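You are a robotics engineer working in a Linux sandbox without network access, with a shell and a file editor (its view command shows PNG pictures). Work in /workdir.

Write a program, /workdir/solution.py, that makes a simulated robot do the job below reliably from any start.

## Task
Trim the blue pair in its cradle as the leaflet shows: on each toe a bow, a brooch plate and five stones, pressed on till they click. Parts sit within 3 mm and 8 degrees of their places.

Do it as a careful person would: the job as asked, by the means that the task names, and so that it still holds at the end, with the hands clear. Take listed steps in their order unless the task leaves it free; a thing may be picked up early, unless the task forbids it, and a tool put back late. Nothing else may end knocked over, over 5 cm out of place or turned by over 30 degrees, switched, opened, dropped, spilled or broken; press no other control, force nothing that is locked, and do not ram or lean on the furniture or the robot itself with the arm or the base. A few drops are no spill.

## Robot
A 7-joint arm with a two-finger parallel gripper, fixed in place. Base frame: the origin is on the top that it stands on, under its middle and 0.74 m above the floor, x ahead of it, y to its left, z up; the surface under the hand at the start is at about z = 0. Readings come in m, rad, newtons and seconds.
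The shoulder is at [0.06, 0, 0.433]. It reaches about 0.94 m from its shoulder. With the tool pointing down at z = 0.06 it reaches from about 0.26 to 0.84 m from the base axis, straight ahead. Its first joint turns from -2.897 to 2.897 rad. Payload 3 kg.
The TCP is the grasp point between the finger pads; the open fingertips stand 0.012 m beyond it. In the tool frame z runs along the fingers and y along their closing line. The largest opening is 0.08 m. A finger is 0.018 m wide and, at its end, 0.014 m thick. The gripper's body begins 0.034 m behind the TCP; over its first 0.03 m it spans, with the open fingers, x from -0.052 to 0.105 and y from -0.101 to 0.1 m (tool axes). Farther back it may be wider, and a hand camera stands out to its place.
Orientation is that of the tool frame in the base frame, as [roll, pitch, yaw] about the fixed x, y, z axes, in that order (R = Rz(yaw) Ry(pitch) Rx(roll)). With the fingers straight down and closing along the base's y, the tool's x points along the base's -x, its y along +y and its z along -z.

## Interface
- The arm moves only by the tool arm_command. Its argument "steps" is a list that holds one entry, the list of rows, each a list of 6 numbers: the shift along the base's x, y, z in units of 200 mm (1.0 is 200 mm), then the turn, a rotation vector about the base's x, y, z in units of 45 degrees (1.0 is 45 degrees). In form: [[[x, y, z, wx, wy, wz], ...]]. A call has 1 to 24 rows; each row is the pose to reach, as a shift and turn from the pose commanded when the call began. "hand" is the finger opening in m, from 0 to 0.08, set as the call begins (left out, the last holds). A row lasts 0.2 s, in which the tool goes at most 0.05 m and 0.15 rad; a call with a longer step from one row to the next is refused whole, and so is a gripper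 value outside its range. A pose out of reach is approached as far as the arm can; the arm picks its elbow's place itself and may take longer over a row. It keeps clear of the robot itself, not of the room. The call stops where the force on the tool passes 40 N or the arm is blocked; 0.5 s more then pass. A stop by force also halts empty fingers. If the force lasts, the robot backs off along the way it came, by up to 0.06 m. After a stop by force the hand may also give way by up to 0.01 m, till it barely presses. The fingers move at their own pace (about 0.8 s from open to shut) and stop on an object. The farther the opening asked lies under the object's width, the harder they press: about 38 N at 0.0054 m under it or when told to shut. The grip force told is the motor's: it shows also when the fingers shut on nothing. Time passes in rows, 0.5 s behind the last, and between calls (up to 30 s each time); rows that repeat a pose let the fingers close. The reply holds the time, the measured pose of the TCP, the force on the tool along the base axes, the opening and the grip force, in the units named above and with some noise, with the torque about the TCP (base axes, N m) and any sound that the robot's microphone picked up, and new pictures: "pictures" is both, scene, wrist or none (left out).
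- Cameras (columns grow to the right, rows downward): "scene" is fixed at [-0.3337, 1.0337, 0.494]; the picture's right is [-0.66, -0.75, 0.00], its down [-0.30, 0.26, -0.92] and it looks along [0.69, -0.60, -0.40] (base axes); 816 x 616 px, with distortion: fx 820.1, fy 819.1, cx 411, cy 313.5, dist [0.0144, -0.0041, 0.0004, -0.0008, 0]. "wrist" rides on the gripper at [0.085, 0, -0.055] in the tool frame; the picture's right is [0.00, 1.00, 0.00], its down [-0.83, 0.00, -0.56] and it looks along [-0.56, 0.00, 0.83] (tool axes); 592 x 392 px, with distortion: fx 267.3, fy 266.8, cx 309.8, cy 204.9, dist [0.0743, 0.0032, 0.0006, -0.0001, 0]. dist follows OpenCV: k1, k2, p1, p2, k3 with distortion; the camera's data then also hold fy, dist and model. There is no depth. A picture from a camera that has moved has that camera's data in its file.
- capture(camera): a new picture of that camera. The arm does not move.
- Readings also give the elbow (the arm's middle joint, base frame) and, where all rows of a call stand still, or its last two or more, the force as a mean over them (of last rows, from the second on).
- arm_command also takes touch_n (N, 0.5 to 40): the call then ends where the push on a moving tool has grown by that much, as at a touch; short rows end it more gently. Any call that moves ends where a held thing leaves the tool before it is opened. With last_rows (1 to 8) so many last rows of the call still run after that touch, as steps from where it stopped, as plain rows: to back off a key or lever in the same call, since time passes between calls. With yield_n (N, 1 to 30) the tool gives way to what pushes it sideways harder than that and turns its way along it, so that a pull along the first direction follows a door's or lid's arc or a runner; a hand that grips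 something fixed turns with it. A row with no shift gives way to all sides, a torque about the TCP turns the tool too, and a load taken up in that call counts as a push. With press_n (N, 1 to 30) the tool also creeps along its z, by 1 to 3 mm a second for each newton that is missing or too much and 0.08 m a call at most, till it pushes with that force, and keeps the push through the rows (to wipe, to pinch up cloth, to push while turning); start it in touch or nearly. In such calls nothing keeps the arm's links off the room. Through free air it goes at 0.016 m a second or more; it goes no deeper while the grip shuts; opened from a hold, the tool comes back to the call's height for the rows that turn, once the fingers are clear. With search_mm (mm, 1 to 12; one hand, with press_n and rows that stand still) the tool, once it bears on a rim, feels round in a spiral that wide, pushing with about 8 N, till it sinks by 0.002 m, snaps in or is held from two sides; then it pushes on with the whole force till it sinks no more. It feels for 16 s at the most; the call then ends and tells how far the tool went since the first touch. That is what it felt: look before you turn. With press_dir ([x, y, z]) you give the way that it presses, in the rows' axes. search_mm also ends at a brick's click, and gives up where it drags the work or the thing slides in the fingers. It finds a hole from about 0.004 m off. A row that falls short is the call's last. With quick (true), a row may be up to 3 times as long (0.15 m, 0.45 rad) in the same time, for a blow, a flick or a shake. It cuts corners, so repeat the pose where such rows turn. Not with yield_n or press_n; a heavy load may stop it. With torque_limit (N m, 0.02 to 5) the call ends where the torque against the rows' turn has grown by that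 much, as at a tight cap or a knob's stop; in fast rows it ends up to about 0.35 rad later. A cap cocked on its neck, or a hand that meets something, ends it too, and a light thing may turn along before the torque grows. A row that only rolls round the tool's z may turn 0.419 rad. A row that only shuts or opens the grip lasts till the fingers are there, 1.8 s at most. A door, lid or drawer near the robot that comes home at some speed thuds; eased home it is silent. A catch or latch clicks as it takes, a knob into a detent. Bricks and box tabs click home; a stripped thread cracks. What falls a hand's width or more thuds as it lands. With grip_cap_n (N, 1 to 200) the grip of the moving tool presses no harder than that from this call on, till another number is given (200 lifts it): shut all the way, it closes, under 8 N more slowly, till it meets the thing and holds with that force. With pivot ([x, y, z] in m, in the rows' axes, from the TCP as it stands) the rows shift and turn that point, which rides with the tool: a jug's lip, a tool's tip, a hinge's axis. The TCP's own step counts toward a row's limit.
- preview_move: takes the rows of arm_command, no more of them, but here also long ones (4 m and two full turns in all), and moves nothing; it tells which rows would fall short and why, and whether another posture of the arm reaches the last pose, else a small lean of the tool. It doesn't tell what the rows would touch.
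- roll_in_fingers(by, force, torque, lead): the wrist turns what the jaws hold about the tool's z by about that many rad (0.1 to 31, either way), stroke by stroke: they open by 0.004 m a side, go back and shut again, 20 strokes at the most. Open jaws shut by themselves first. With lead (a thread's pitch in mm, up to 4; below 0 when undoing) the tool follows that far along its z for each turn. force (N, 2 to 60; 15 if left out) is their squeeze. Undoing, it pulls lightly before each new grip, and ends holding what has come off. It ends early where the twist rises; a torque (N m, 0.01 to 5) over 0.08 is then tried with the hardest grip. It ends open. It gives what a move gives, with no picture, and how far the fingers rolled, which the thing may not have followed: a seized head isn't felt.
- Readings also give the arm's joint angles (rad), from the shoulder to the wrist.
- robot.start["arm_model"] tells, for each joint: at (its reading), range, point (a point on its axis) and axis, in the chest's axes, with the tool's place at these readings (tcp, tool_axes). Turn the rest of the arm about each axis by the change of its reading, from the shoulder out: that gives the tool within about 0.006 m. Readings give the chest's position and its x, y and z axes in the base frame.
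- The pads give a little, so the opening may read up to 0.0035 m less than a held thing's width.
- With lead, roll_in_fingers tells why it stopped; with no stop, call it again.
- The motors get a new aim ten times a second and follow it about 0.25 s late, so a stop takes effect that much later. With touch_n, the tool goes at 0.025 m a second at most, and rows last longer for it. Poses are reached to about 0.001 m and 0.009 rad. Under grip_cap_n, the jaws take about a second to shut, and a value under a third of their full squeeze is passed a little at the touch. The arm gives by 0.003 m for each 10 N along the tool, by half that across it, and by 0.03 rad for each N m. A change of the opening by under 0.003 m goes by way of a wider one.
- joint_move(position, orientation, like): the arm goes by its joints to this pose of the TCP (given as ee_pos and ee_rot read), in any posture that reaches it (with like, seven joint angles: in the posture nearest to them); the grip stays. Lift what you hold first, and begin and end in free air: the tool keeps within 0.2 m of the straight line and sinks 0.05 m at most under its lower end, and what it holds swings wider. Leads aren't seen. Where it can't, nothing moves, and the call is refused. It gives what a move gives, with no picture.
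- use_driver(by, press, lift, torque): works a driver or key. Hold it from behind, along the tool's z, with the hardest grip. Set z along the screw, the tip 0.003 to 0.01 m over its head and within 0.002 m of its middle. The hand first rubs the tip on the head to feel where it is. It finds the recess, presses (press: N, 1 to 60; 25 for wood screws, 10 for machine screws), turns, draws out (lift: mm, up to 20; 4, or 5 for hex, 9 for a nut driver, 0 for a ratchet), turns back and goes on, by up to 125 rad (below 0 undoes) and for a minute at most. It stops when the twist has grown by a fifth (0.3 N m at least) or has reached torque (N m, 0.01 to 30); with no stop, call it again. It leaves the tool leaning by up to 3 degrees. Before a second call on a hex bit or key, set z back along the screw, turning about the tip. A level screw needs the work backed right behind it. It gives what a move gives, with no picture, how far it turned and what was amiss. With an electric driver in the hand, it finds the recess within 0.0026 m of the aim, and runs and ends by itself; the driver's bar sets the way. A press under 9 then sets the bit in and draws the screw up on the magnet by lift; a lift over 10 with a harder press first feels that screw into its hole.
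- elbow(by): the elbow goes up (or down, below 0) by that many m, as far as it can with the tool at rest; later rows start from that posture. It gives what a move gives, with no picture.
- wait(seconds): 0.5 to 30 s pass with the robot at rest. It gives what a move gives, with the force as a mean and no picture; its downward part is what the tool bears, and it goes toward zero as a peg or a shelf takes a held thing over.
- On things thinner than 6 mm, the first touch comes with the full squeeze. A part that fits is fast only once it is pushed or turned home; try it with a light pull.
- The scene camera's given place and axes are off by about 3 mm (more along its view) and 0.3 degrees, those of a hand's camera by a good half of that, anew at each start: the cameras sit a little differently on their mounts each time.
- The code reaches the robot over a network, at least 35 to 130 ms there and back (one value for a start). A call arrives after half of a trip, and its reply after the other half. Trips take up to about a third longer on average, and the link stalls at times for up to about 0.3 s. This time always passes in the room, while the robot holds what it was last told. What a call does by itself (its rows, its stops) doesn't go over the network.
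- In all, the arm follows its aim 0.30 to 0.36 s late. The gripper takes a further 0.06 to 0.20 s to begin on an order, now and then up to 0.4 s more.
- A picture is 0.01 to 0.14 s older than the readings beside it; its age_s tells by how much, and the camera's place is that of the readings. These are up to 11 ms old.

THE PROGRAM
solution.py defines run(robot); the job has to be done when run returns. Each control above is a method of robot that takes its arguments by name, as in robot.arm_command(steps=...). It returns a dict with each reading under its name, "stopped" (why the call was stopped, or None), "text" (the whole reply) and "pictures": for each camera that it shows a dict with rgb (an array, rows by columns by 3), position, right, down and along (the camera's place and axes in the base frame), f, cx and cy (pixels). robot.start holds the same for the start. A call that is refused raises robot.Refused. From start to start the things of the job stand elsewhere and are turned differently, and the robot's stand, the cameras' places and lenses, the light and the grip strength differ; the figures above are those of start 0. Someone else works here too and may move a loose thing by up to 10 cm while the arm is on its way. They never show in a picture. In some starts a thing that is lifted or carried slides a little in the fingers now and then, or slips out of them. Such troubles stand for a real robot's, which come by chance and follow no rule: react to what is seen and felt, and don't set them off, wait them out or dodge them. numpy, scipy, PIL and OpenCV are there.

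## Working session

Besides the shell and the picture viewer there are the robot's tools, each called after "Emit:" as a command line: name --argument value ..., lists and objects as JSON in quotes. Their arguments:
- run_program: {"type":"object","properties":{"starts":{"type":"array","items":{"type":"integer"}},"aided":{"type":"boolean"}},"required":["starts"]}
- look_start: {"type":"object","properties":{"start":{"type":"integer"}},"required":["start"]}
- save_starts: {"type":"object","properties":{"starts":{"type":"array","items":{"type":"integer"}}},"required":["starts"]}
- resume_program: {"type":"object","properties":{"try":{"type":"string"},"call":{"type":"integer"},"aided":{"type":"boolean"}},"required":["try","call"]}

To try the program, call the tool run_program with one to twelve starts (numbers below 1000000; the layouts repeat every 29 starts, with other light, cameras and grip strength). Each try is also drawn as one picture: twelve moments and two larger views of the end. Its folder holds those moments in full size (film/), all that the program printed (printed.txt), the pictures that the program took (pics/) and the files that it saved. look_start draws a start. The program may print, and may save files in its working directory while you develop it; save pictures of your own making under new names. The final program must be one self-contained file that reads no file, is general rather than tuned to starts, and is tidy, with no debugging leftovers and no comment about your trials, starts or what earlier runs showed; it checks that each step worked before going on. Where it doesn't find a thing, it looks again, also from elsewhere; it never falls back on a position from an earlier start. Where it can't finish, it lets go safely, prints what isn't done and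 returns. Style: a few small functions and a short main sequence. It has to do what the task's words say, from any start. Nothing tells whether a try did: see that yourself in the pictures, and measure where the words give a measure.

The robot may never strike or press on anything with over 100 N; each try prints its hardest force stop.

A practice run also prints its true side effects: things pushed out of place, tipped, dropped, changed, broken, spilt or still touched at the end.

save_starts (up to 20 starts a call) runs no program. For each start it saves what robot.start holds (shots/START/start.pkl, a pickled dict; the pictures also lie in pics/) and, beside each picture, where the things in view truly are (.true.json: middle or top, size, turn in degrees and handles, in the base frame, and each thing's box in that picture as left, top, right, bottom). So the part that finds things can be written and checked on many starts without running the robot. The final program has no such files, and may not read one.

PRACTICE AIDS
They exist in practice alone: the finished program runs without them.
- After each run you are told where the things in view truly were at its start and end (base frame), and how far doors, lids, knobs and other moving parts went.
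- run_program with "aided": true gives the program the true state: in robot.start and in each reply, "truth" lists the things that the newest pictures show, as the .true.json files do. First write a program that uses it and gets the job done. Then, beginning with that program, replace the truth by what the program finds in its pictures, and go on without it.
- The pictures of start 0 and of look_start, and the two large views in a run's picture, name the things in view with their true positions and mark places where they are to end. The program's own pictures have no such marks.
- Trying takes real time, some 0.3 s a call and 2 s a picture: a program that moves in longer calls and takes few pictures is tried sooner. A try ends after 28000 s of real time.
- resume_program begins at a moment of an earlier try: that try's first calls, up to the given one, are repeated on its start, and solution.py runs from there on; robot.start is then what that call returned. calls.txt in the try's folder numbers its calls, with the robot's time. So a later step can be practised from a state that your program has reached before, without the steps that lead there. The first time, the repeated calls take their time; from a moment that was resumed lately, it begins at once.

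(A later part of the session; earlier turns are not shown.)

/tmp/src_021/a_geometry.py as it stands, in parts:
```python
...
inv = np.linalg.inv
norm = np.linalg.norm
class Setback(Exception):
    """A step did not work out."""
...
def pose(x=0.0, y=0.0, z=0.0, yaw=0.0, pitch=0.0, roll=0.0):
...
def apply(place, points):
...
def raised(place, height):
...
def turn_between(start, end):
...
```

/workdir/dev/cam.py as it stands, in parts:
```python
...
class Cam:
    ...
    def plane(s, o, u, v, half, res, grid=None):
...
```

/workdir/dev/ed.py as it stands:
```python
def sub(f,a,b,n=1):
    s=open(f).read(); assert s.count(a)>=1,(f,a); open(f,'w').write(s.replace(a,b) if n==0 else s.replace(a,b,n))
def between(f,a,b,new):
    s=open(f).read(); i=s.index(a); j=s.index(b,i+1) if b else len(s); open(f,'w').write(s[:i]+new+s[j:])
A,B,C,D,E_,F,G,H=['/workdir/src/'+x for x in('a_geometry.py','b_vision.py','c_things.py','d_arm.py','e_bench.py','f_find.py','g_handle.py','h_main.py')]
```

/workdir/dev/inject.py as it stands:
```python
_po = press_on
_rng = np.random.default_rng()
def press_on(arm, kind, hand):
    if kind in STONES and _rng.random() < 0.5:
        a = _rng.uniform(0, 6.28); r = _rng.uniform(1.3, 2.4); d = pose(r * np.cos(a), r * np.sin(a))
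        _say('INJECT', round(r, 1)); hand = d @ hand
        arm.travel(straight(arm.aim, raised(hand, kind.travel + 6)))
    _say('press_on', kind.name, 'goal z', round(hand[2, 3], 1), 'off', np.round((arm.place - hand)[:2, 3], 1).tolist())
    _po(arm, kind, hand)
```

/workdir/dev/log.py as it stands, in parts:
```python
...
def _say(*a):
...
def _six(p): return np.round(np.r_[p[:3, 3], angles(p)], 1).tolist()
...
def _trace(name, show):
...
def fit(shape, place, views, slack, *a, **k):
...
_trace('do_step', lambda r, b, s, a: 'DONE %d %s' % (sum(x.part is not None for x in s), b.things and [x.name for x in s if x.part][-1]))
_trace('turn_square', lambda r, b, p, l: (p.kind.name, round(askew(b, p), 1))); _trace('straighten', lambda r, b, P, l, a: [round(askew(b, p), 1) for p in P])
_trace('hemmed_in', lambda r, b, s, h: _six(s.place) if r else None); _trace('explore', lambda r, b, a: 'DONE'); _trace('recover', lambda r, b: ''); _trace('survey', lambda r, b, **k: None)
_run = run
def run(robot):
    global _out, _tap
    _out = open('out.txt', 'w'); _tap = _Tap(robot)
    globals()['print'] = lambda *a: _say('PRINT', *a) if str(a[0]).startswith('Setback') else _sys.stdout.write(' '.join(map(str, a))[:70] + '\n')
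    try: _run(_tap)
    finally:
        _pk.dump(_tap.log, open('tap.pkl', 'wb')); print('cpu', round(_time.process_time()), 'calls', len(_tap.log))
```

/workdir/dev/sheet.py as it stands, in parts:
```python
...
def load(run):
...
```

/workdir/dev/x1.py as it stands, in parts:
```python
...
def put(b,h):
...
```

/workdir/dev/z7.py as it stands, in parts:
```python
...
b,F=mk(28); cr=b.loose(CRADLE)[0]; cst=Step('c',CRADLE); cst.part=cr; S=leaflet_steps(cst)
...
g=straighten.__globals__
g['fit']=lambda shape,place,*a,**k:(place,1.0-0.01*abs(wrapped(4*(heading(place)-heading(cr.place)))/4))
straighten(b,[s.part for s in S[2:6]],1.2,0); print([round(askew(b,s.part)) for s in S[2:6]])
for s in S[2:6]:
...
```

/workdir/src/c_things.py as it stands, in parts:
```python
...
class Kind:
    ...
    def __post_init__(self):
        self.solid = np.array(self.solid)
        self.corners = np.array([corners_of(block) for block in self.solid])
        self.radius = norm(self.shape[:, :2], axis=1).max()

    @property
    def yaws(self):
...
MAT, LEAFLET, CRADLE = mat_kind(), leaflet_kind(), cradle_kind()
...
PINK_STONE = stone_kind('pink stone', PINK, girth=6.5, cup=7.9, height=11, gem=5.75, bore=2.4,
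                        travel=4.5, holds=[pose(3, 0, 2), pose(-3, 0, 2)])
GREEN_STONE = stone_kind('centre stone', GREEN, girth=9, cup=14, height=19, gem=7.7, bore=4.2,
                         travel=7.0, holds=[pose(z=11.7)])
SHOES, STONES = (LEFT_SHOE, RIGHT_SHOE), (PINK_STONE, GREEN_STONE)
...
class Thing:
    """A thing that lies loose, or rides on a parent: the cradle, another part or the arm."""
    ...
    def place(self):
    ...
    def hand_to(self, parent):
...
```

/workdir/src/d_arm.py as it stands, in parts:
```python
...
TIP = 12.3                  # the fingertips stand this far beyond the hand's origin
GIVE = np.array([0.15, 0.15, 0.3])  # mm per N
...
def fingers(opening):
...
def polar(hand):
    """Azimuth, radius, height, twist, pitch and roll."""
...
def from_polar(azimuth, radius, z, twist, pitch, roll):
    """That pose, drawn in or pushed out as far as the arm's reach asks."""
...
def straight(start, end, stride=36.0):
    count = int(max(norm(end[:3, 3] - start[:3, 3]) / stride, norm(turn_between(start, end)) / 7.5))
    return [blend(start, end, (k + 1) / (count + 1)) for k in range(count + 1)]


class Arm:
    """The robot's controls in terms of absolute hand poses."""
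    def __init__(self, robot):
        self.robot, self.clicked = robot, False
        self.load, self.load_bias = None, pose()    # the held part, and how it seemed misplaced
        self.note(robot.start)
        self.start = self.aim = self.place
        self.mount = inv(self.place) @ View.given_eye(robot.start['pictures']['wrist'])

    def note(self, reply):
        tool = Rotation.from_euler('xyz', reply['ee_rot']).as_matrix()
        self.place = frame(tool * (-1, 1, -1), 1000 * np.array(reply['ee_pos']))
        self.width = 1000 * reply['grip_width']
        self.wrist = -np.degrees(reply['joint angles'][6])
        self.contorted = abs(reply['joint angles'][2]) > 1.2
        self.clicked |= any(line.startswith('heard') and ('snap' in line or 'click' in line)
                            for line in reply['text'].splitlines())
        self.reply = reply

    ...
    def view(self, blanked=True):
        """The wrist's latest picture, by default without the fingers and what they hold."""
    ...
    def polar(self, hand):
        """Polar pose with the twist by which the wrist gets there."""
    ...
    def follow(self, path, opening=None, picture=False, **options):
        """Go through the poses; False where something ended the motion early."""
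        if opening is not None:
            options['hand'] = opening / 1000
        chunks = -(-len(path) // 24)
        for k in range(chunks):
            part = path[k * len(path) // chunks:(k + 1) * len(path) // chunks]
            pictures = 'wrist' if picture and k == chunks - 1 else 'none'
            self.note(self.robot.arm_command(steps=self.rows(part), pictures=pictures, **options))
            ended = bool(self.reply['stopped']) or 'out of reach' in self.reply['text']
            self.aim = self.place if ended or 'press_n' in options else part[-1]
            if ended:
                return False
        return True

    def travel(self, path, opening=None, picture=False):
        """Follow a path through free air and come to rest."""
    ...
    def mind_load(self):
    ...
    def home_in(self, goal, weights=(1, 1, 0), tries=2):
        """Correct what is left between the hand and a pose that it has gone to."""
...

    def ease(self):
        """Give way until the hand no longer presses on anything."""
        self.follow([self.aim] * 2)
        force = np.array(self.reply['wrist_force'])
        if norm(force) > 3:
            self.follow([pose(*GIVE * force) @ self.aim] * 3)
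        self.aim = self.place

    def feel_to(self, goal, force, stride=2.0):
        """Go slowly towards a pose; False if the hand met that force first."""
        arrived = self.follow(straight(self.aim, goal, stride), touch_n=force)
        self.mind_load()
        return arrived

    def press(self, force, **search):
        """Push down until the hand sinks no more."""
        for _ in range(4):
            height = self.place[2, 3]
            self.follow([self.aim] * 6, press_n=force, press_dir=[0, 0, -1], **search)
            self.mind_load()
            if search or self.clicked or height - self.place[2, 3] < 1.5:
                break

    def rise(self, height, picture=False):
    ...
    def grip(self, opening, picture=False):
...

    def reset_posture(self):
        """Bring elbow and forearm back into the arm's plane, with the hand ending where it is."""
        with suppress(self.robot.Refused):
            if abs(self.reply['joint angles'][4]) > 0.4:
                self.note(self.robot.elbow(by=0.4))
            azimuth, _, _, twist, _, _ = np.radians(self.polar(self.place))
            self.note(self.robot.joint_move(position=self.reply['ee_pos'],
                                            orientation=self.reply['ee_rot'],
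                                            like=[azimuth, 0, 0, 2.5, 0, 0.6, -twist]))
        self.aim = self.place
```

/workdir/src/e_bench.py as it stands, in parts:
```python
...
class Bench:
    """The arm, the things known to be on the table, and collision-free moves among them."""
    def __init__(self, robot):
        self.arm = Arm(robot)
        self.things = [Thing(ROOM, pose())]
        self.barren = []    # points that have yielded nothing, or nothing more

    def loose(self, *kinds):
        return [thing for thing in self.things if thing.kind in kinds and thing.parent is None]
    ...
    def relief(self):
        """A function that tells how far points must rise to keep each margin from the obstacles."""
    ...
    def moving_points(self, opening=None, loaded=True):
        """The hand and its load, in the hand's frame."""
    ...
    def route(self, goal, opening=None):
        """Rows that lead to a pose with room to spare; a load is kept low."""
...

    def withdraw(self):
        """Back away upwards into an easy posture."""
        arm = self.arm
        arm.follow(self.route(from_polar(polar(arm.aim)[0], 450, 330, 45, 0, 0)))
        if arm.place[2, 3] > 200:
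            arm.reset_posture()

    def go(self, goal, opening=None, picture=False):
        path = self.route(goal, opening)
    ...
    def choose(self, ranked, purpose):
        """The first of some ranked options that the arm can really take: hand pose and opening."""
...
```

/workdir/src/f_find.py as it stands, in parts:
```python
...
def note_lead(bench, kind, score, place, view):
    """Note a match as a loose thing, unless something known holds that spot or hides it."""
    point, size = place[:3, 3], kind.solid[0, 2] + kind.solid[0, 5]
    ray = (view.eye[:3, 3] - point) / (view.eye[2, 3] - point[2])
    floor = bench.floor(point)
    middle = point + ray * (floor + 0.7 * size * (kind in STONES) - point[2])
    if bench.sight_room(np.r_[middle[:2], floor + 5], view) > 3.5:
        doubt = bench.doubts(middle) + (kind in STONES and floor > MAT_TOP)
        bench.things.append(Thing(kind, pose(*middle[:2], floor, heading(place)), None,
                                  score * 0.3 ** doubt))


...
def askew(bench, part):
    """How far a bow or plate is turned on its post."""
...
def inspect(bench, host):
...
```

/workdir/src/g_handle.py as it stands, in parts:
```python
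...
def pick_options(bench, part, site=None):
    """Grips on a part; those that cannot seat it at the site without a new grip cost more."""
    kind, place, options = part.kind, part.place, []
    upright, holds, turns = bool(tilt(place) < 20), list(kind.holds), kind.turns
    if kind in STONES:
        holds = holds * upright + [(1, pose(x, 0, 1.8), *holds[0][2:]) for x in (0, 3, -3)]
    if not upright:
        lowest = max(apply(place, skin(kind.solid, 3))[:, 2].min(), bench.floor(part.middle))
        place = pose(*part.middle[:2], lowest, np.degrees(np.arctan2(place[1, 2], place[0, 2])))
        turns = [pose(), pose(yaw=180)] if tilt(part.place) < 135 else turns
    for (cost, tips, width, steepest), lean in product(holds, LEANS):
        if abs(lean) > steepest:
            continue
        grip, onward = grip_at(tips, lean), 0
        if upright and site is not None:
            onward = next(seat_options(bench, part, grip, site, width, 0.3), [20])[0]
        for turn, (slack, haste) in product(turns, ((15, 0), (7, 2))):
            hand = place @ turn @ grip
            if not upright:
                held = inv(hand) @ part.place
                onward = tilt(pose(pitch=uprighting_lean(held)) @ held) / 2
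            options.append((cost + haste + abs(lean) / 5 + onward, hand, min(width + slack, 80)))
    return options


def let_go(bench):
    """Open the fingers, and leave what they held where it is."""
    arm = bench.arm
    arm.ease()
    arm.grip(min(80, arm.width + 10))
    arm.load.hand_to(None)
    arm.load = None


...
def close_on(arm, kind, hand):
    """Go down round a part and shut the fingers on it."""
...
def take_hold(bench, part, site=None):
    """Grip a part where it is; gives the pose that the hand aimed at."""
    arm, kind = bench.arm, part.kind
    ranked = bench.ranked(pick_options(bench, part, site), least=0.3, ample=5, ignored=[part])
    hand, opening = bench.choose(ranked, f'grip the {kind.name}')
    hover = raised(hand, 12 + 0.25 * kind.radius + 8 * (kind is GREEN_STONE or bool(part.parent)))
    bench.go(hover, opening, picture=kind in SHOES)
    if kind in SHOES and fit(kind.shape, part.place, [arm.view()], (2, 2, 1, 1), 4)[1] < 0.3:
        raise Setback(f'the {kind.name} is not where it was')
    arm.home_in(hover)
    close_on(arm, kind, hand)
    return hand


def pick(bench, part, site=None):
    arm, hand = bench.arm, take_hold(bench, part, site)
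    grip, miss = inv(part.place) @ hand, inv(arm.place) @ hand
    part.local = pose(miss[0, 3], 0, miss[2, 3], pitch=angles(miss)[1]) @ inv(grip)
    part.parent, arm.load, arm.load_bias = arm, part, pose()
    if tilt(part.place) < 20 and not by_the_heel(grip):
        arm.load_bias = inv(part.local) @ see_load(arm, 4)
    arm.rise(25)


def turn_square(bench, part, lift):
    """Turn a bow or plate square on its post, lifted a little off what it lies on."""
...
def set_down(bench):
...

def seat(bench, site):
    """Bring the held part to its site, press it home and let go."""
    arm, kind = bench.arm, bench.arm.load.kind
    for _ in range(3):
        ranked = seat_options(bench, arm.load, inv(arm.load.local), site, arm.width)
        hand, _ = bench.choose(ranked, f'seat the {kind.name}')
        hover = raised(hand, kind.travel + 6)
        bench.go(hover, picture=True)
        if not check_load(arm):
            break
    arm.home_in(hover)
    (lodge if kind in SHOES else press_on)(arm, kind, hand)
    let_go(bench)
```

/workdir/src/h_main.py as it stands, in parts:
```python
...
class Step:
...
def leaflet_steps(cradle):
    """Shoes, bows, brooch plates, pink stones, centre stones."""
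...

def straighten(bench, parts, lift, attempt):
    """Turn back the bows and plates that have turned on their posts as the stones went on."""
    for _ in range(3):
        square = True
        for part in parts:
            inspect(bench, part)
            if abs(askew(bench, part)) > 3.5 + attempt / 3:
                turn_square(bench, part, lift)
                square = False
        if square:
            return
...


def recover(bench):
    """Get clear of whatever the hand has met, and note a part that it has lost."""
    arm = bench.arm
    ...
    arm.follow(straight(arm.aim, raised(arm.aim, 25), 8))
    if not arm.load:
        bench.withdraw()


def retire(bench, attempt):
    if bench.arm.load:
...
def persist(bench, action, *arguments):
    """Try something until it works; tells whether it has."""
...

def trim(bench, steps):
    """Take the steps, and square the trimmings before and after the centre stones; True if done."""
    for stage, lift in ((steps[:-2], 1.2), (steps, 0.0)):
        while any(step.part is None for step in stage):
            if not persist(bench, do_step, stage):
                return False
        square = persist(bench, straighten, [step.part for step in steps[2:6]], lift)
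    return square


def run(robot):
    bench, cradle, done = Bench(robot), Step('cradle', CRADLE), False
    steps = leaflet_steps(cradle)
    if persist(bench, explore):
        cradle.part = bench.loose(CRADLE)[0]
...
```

View /workdir/v/a.png

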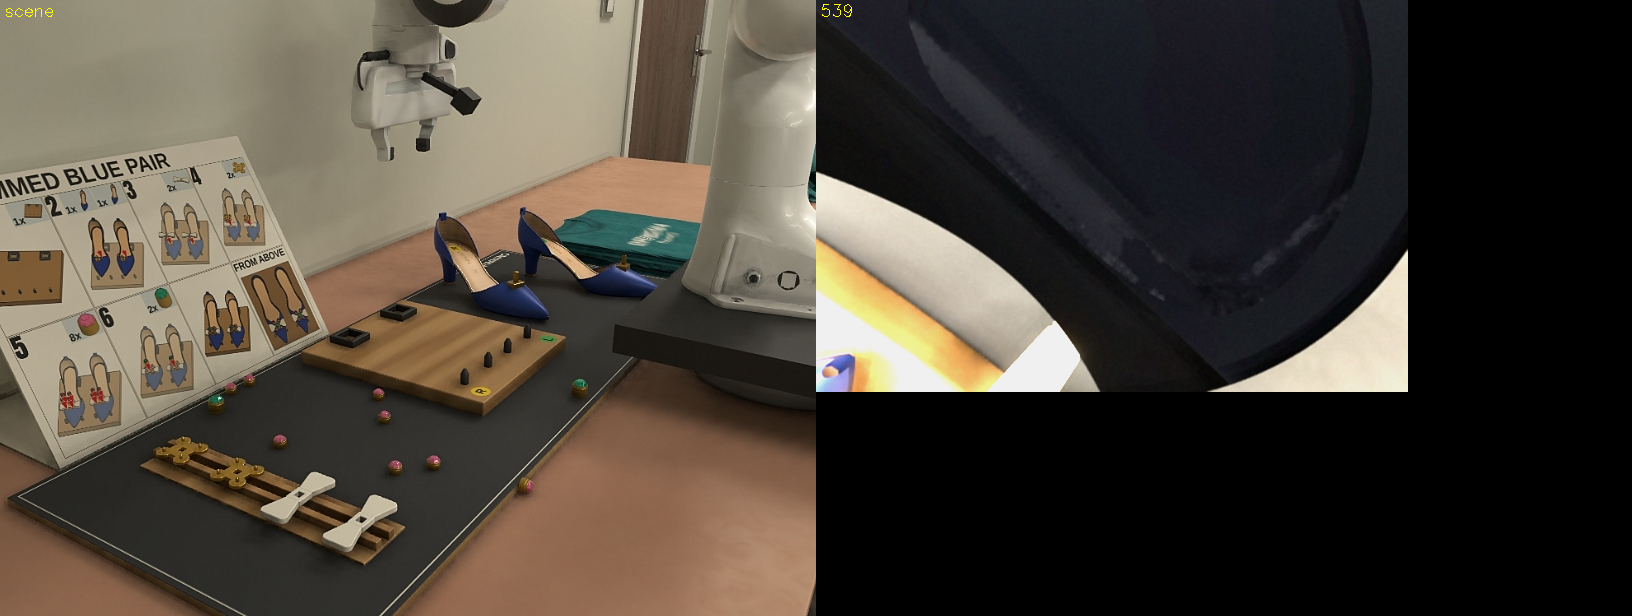

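```bash
cd /workdir; python3 - <<'E'
import sys; sys.path.insert(0,'dev')
from ed import *
sub(D,"norm(turn_between(start, end)) / 7.5))","norm(turn_between(start, end)) / 8.3))")
sub(D,"""        self.robot, self.clicked = robot, False
""","""        self.robot = robot
        self.clicks = 0                             # stones heard to snap on, less those that popped
""")
sub(D,"""        self.contorted = abs(reply['joint angles'][2]) > 1.2
        self.clicked |= any(line.startswith('heard') and ('snap' in line or 'click' in line)
                            for line in reply['text'].splitlines())
""","""        self.contorted = abs(reply['joint angles'][2]) > 1.2 or abs(reply['joint angles'][4]) > 2
        self.force = np.array(reply['wrist_force'], float)
        heard = ' '.join(line for line in reply['text'].splitlines() if line.startswith('heard'))
        self.clicks += heard.count('snap') + heard.count('click') - heard.count('pop')
""")
sub(D,"""        chunks = -(-len(path) // 24)
""","""        path = [row for start, end in zip([self.aim, *path], path) for row in straight(start, end, 49)]
        chunks = -(-len(path) // 24)
""")
between(D,"    def ease","    def feel_to",'''    def ease(self, keep=0.0):
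        """Give way until the hand presses on nothing, but for a downward push to keep."""
        self.follow([self.aim] * 2)
        excess = self.force - (0, 0, np.clip(self.force[2], 0, keep))
        if norm(excess) > 3:
            self.follow([pose(*GIVE * excess) @ self.aim] * 3)
        self.aim = self.place

''')
sub(D,"""            height = self.place[2, 3]
""","""            height, clicks = self.place[2, 3], self.clicks
""")
sub(D,"if search or self.clicked or","if search or self.clicks > clicks or")
between(D,"    def reset_posture","",'''    def reset_posture(self, hand):
        """Go to a pose in free air so that elbow and forearm end in the arm's plane."""
        azimuth, _, _, twist, _, _ = np.radians(self.polar(hand))
        tool = Rotation.from_matrix(hand[:3, :3] * (-1, 1, -1)).as_euler('xyz')
        with suppress(self.robot.Refused):
            if abs(self.reply['joint angles'][4]) > 0.4:
                self.note(self.robot.elbow(by=0.4))
            self.note(self.robot.joint_move(position=(hand[:3, 3] / 1000).tolist(),
                                            orientation=tool.tolist(),
                                            like=[azimuth, 0, 0, 2.5, 0, 0.6, -twist]))
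        self.aim = self.place


''')
between(E_,"    def withdraw","    def go",'''    def withdraw(self):
        """Back away upwards into an easy posture."""
        rest = from_polar(polar(self.arm.aim)[0], 450, 330, 45, 0, 0)
        self.arm.follow(self.route(rest))
        if self.arm.place[2, 3] > 200:
            self.arm.reset_posture(rest)

''')
sub(E_,"""        self.barren = []    # points that have yielded nothing, or nothing more
""","""        self.barren = []    # points that have yielded nothing, or nothing more
        self.failed = []    # poses in which the hand got no grip
""")
sub(G,"""            options.append((cost + haste + abs(lean) / 5 + onward, hand, min(width + slack, 80)))
""","""            failures = sum(np.abs((hand - other)[:3] * (15, 15, 15, 1)).max() < 2.5
                           for other in bench.failed)
            options.append((cost + haste + abs(lean) / 5 + onward + 4 * failures, hand,
                            min(width + slack, 80)))
""")
sub(G,"""    arm = bench.arm
    arm.ease()
    arm.grip(min(80, arm.width + 10))
    arm.load.hand_to(None)
""","""    arm = bench.arm
    arm.open_up()
    arm.load.hand_to(None)
""")
sub(D,"""    def reset_posture""","""    def open_up(self):
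        self.grip(min(80, self.width + 10))

    def reset_posture""")
sub(G,"""    arm.grip(min(80, arm.width + 10))
    arm.rise(40)""","""    arm.open_up()
    arm.rise(40)""")
between(G,"    hover = raised(hand, 12 + 0.25","def pick(",'''    hindrance = min(bench.relief()(apply(hand, bench.moving_points(opening)))[1], 60)
    margin = 12 + 0.25 * kind.radius + 8 * (kind is GREEN_STONE or bool(part.parent))
    hover = raised(hand, max(margin, hindrance))
    bench.go(hover, opening, picture=kind in SHOES)
    if kind in SHOES and fit(kind.shape, part.place, [arm.view()], (2, 2, 1, 1), 4)[1] < 0.3:
        raise Setback(f'the {kind.name} is not where it was')
    arm.home_in(hover)
    bench.failed.append(hand)
    close_on(arm, kind, hand)
    bench.failed.pop()
    return hand


''')
between(G,"def press_on","def seat(",'''def press_on(arm, kind, hand):
    """Go down onto post or pin and push. If the part bears beside it, try anew, then feel round."""
    def proud():
        return arm.place[2, 3] - hand[2, 3]

    def home():
        return arm.clicks > clicks if kind in STONES else proud() < 1.5

    def perched():
        return proud() > kind.travel - 2.5 and not home()

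    clicks = arm.clicks
    arm.feel_to(raised(hand, -6), 2.5)
    for _ in range(3):
        if perched():
            arm.travel([raised(hand, proud() + 3)])
            arm.feel_to(raised(hand, -6), 2.5)
    if not home():
        arm.press(5)
    if perched():
        arm.press(10, search_mm=3)
    if not home():
        arm.press(kind.push)
    if not home() or norm(arm.force) > 9:
        arm.ease(keep=4)
    if not home() or proud() > 3:
        raise Setback(f'the {kind.name} did not go home')


def push_home(bench, stone):
    """Press on a stone that sits on its pin or post, with the tips of the shut fingers."""
    arm, kind = bench.arm, stone.kind
    options = [(abs(x), stone.place @ turn @ pose(x, 0, kind.height + TIP + 1), 2)
               for turn, x in product(kind.turns, (0, 6, -6))]
    ranked = bench.ranked(options, least=0.3, ample=5, ignored=[stone])
    hand, opening = bench.choose(ranked, f'press on the {kind.name}')
    bench.go(raised(hand, 12), opening)
    arm.feel_to(raised(hand, -5), 2.5)
    arm.press(kind.push)
    arm.rise(40)


''')
sub(C,"""        self.radius = norm(self.shape[:, :2], axis=1).max()
""","""        self.radius = norm(self.shape[:, :2], axis=1).max()
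        self.height = self.corners[..., 2].max()
""")
sub(F,"""    point, size = place[:3, 3], kind.solid[0, 2] + kind.solid[0, 5]
""","""    point = place[:3, 3]
""")
sub(F,"0.7 * size * (kind in STONES)","0.7 * kind.height * (kind in STONES)")
between(H,"def straighten","def recover",'''def straighten(bench, parts, lift, limit, attempt):
    """Turn back the bows and plates that have turned on their posts as the stones went on."""
    for _ in range(3):
        square = True
        for part in parts:
            inspect(bench, part)
            if abs(askew(bench, part)) > limit + attempt / 4:
                turn_square(bench, part, lift)
                square = False
        if square:
            return
    raise Setback('a bow or plate stays askew')


def firm_up(bench, stones, attempt):
    """If a stone was heard to pop loose, press on each, the latest first, until it clicks again."""
    for stone in stones[::-1]:
        if bench.arm.clicks < len(stones):
            push_home(bench, stone)
    if bench.arm.clicks < len(stones) and attempt == 0:
        raise Setback('a stone that came loose has not clicked again')


''')
sub(H,"""    if not arm.load:
        bench.withdraw()


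def retire""","""    if arm.contorted or not arm.load:
        bench.withdraw()


def retire""")
between(H,"def trim(","def run(",'''def trim(bench, steps):
    """Take the steps. Before and after the centre stones, see that all sits square and fast."""
    for stage, lift, limit in ((steps[:-2], 1.2, 3.5), (steps, 0.0, 5.0)):
        while any(step.part is None for step in stage):
            if not persist(bench, do_step, stage):
                return [step.name for step in steps if step.part is None]
        parts = [step.part for step in stage]
        square = persist(bench, straighten, parts[2:6], lift, limit)
        persist(bench, firm_up, parts[6:])
    fast = bench.arm.clicks >= len(parts[6:])
    return ['squaring the bows and plates'] * (not square) + ['fastening a stone'] * (not fast)


''')
between(H,"def run(","",'''def run(robot):
    bench, cradle = Bench(robot), Step('cradle', CRADLE)
    steps = leaflet_steps(cradle)
    undone = [step.name for step in steps]
    if persist(bench, explore):
        cradle.part = bench.loose(CRADLE)[0]
        persist(bench, make_room, [Thing(step.kind, step.slot, cradle.part) for step in steps[:2]])
        undone = trim(bench, steps)
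    persist(bench, retire)
    print('Not done: ' + ', '.join(undone) if undone else 'Both shoes are trimmed.')
''')
sub('dev/log.py',"lambda r, b, P, l, a: [round(askew(b, p), 1) for p in P])","lambda r, b, P, l, m, a: [round(float(askew(b, p)), 1) for p in P]); _trace('push_home', lambda r, b, s: (s.kind.name, b.arm.clicks))")
E
grep -n "clicked\|reset_posture" src/*.py dev/log.py dev/inject.py; tail -c 50 src/d_arm.py | od -c | tail -3; cat dev/b.sh
```

```text
src/d_arm.py:211:    def reset_posture(self, hand):
src/e_bench.py:155:            self.arm.reset_posture(rest)
src/h_main.py:158:        raise Setback('a stone that came loose has not clicked again')
0000040   i   m       =       s   e   l   f   .   p   l   a   c   e  \n
0000060  \n  \n
0000062
cd /workdir; cat src/[a-z]_*.py "$@" > solution.py; python3 -m py_compile solution.py && python3 -m pyflakes solution.py 2>/dev/null; rm -rf __pycache__
```

```bash
cd /workdir; cat > dev/inject2.py <<'E'


_rng = np.random.default_rng()
_P = {'left shoe': 0.3, 'right shoe': 0.3, 'bow': 0.6, 'brooch plate': 0.6, 'pink stone': 0.08, 'centre stone': 0.15}
_drops = {}; _pops = []
_travel = Arm.travel
def _tr(self, path, opening=None, picture=False):
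    if self.load and picture and len(path) > 6 and _drops.get(self.load.kind.name, 0) < 3 and _rng.random() < _P[self.load.kind.name]:
        k = int(_rng.integers(1, len(path) - 1)); _drops[self.load.kind.name] = _drops.get(self.load.kind.name, 0) + 1
        self.follow(path[:k]); _say('DROP', self.load.kind.name, _six(self.load.place))
        self.follow(path[k:k + 2], min(80, self.width + 4)); self.grip(0); self.mind_load()
        path = path[k + 1:]
    _travel(self, path, opening, picture)
Arm.travel = _tr
_po = press_on
def press_on(arm, kind, hand):
    _po(arm, kind, hand)
    if kind in STONES and kind not in _pops and _rng.random() < (0.1 if kind is PINK_STONE else 0.5):
        _pops.append(kind); a = arm.aim; n = arm.clicks
        for h in (1.5, 2.5, 3.5):
            if arm.clicks == n: arm.follow([raised(a, h)] * 3)
        arm.follow([raised(a, 1.5)] * 2); _say('POP', kind.name, arm.clicks - n)
E
sh dev/b.sh dev/log.py dev/inject2.py; sed -i 's/straighten(b,\[s.part for s in S\[2:6\]\],1.2,0)/straighten(b,[s.part for s in S[2:6]],1.2,3.5,0)/' dev/z7.py; cat >> dev/z7.py <<'E'
b.arm.clicks=0
b.arm.robot.joint_move=lambda **k:(print(k),b.arm.reply)[1]; b.arm.robot.elbow=lambda **k:b.arm.reply
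for s in (S[6],S[9],S[15]): push_home(b,s.part); print(six(inv(s.part.place)@b.arm.place))
b.withdraw()
p=Thing(GREEN_STONE,F@pose(240,500,9)); b.things.append(p); g['see_load']=lambda a,r:a.load.local; b.failed.append(pose()); pick(b,p,S[15].site); print(six(b.arm.place))
try: seat(b,S[15].site)
except Setback as e: print(e)
recover(b); set_down(b); print(six(p.place))
b.arm.load=None; put(b,pose(230.3,12.1,59.8,150,-15)); b.arm.follow(b.route(pose(400,200,60))); print(six(b.arm.place))
E
python3 dev/z7.py 2>&1 | tail -12
```

```text
[0, 0, 0, 0]
 []
[ 4.2  4.2 59.3 45.   0.  -0. ]
[  4.2  -4.2  59.3 -45.    0.    0. ]
[  0.    0.   67.3 -30.    0.   -0. ]
{'position': [0.4991301120524655, 0.09830943336622947, 0.33], 'orientation': [-3.141592653589793, 0.0, -2.135952875899836], 'like': [np.float64(0.2202416142925086), 0, 0, 2.5, 0, 0.6, np.float64(-0.7853981633974488)]}
[664.7 325.3  58.   75.    0.    0. ]
the centre stone did not go home
[ 484.4  194.5    9.  -165.     0.     0. ]
[400. 200.  60.  -0.   0.   0.]
```

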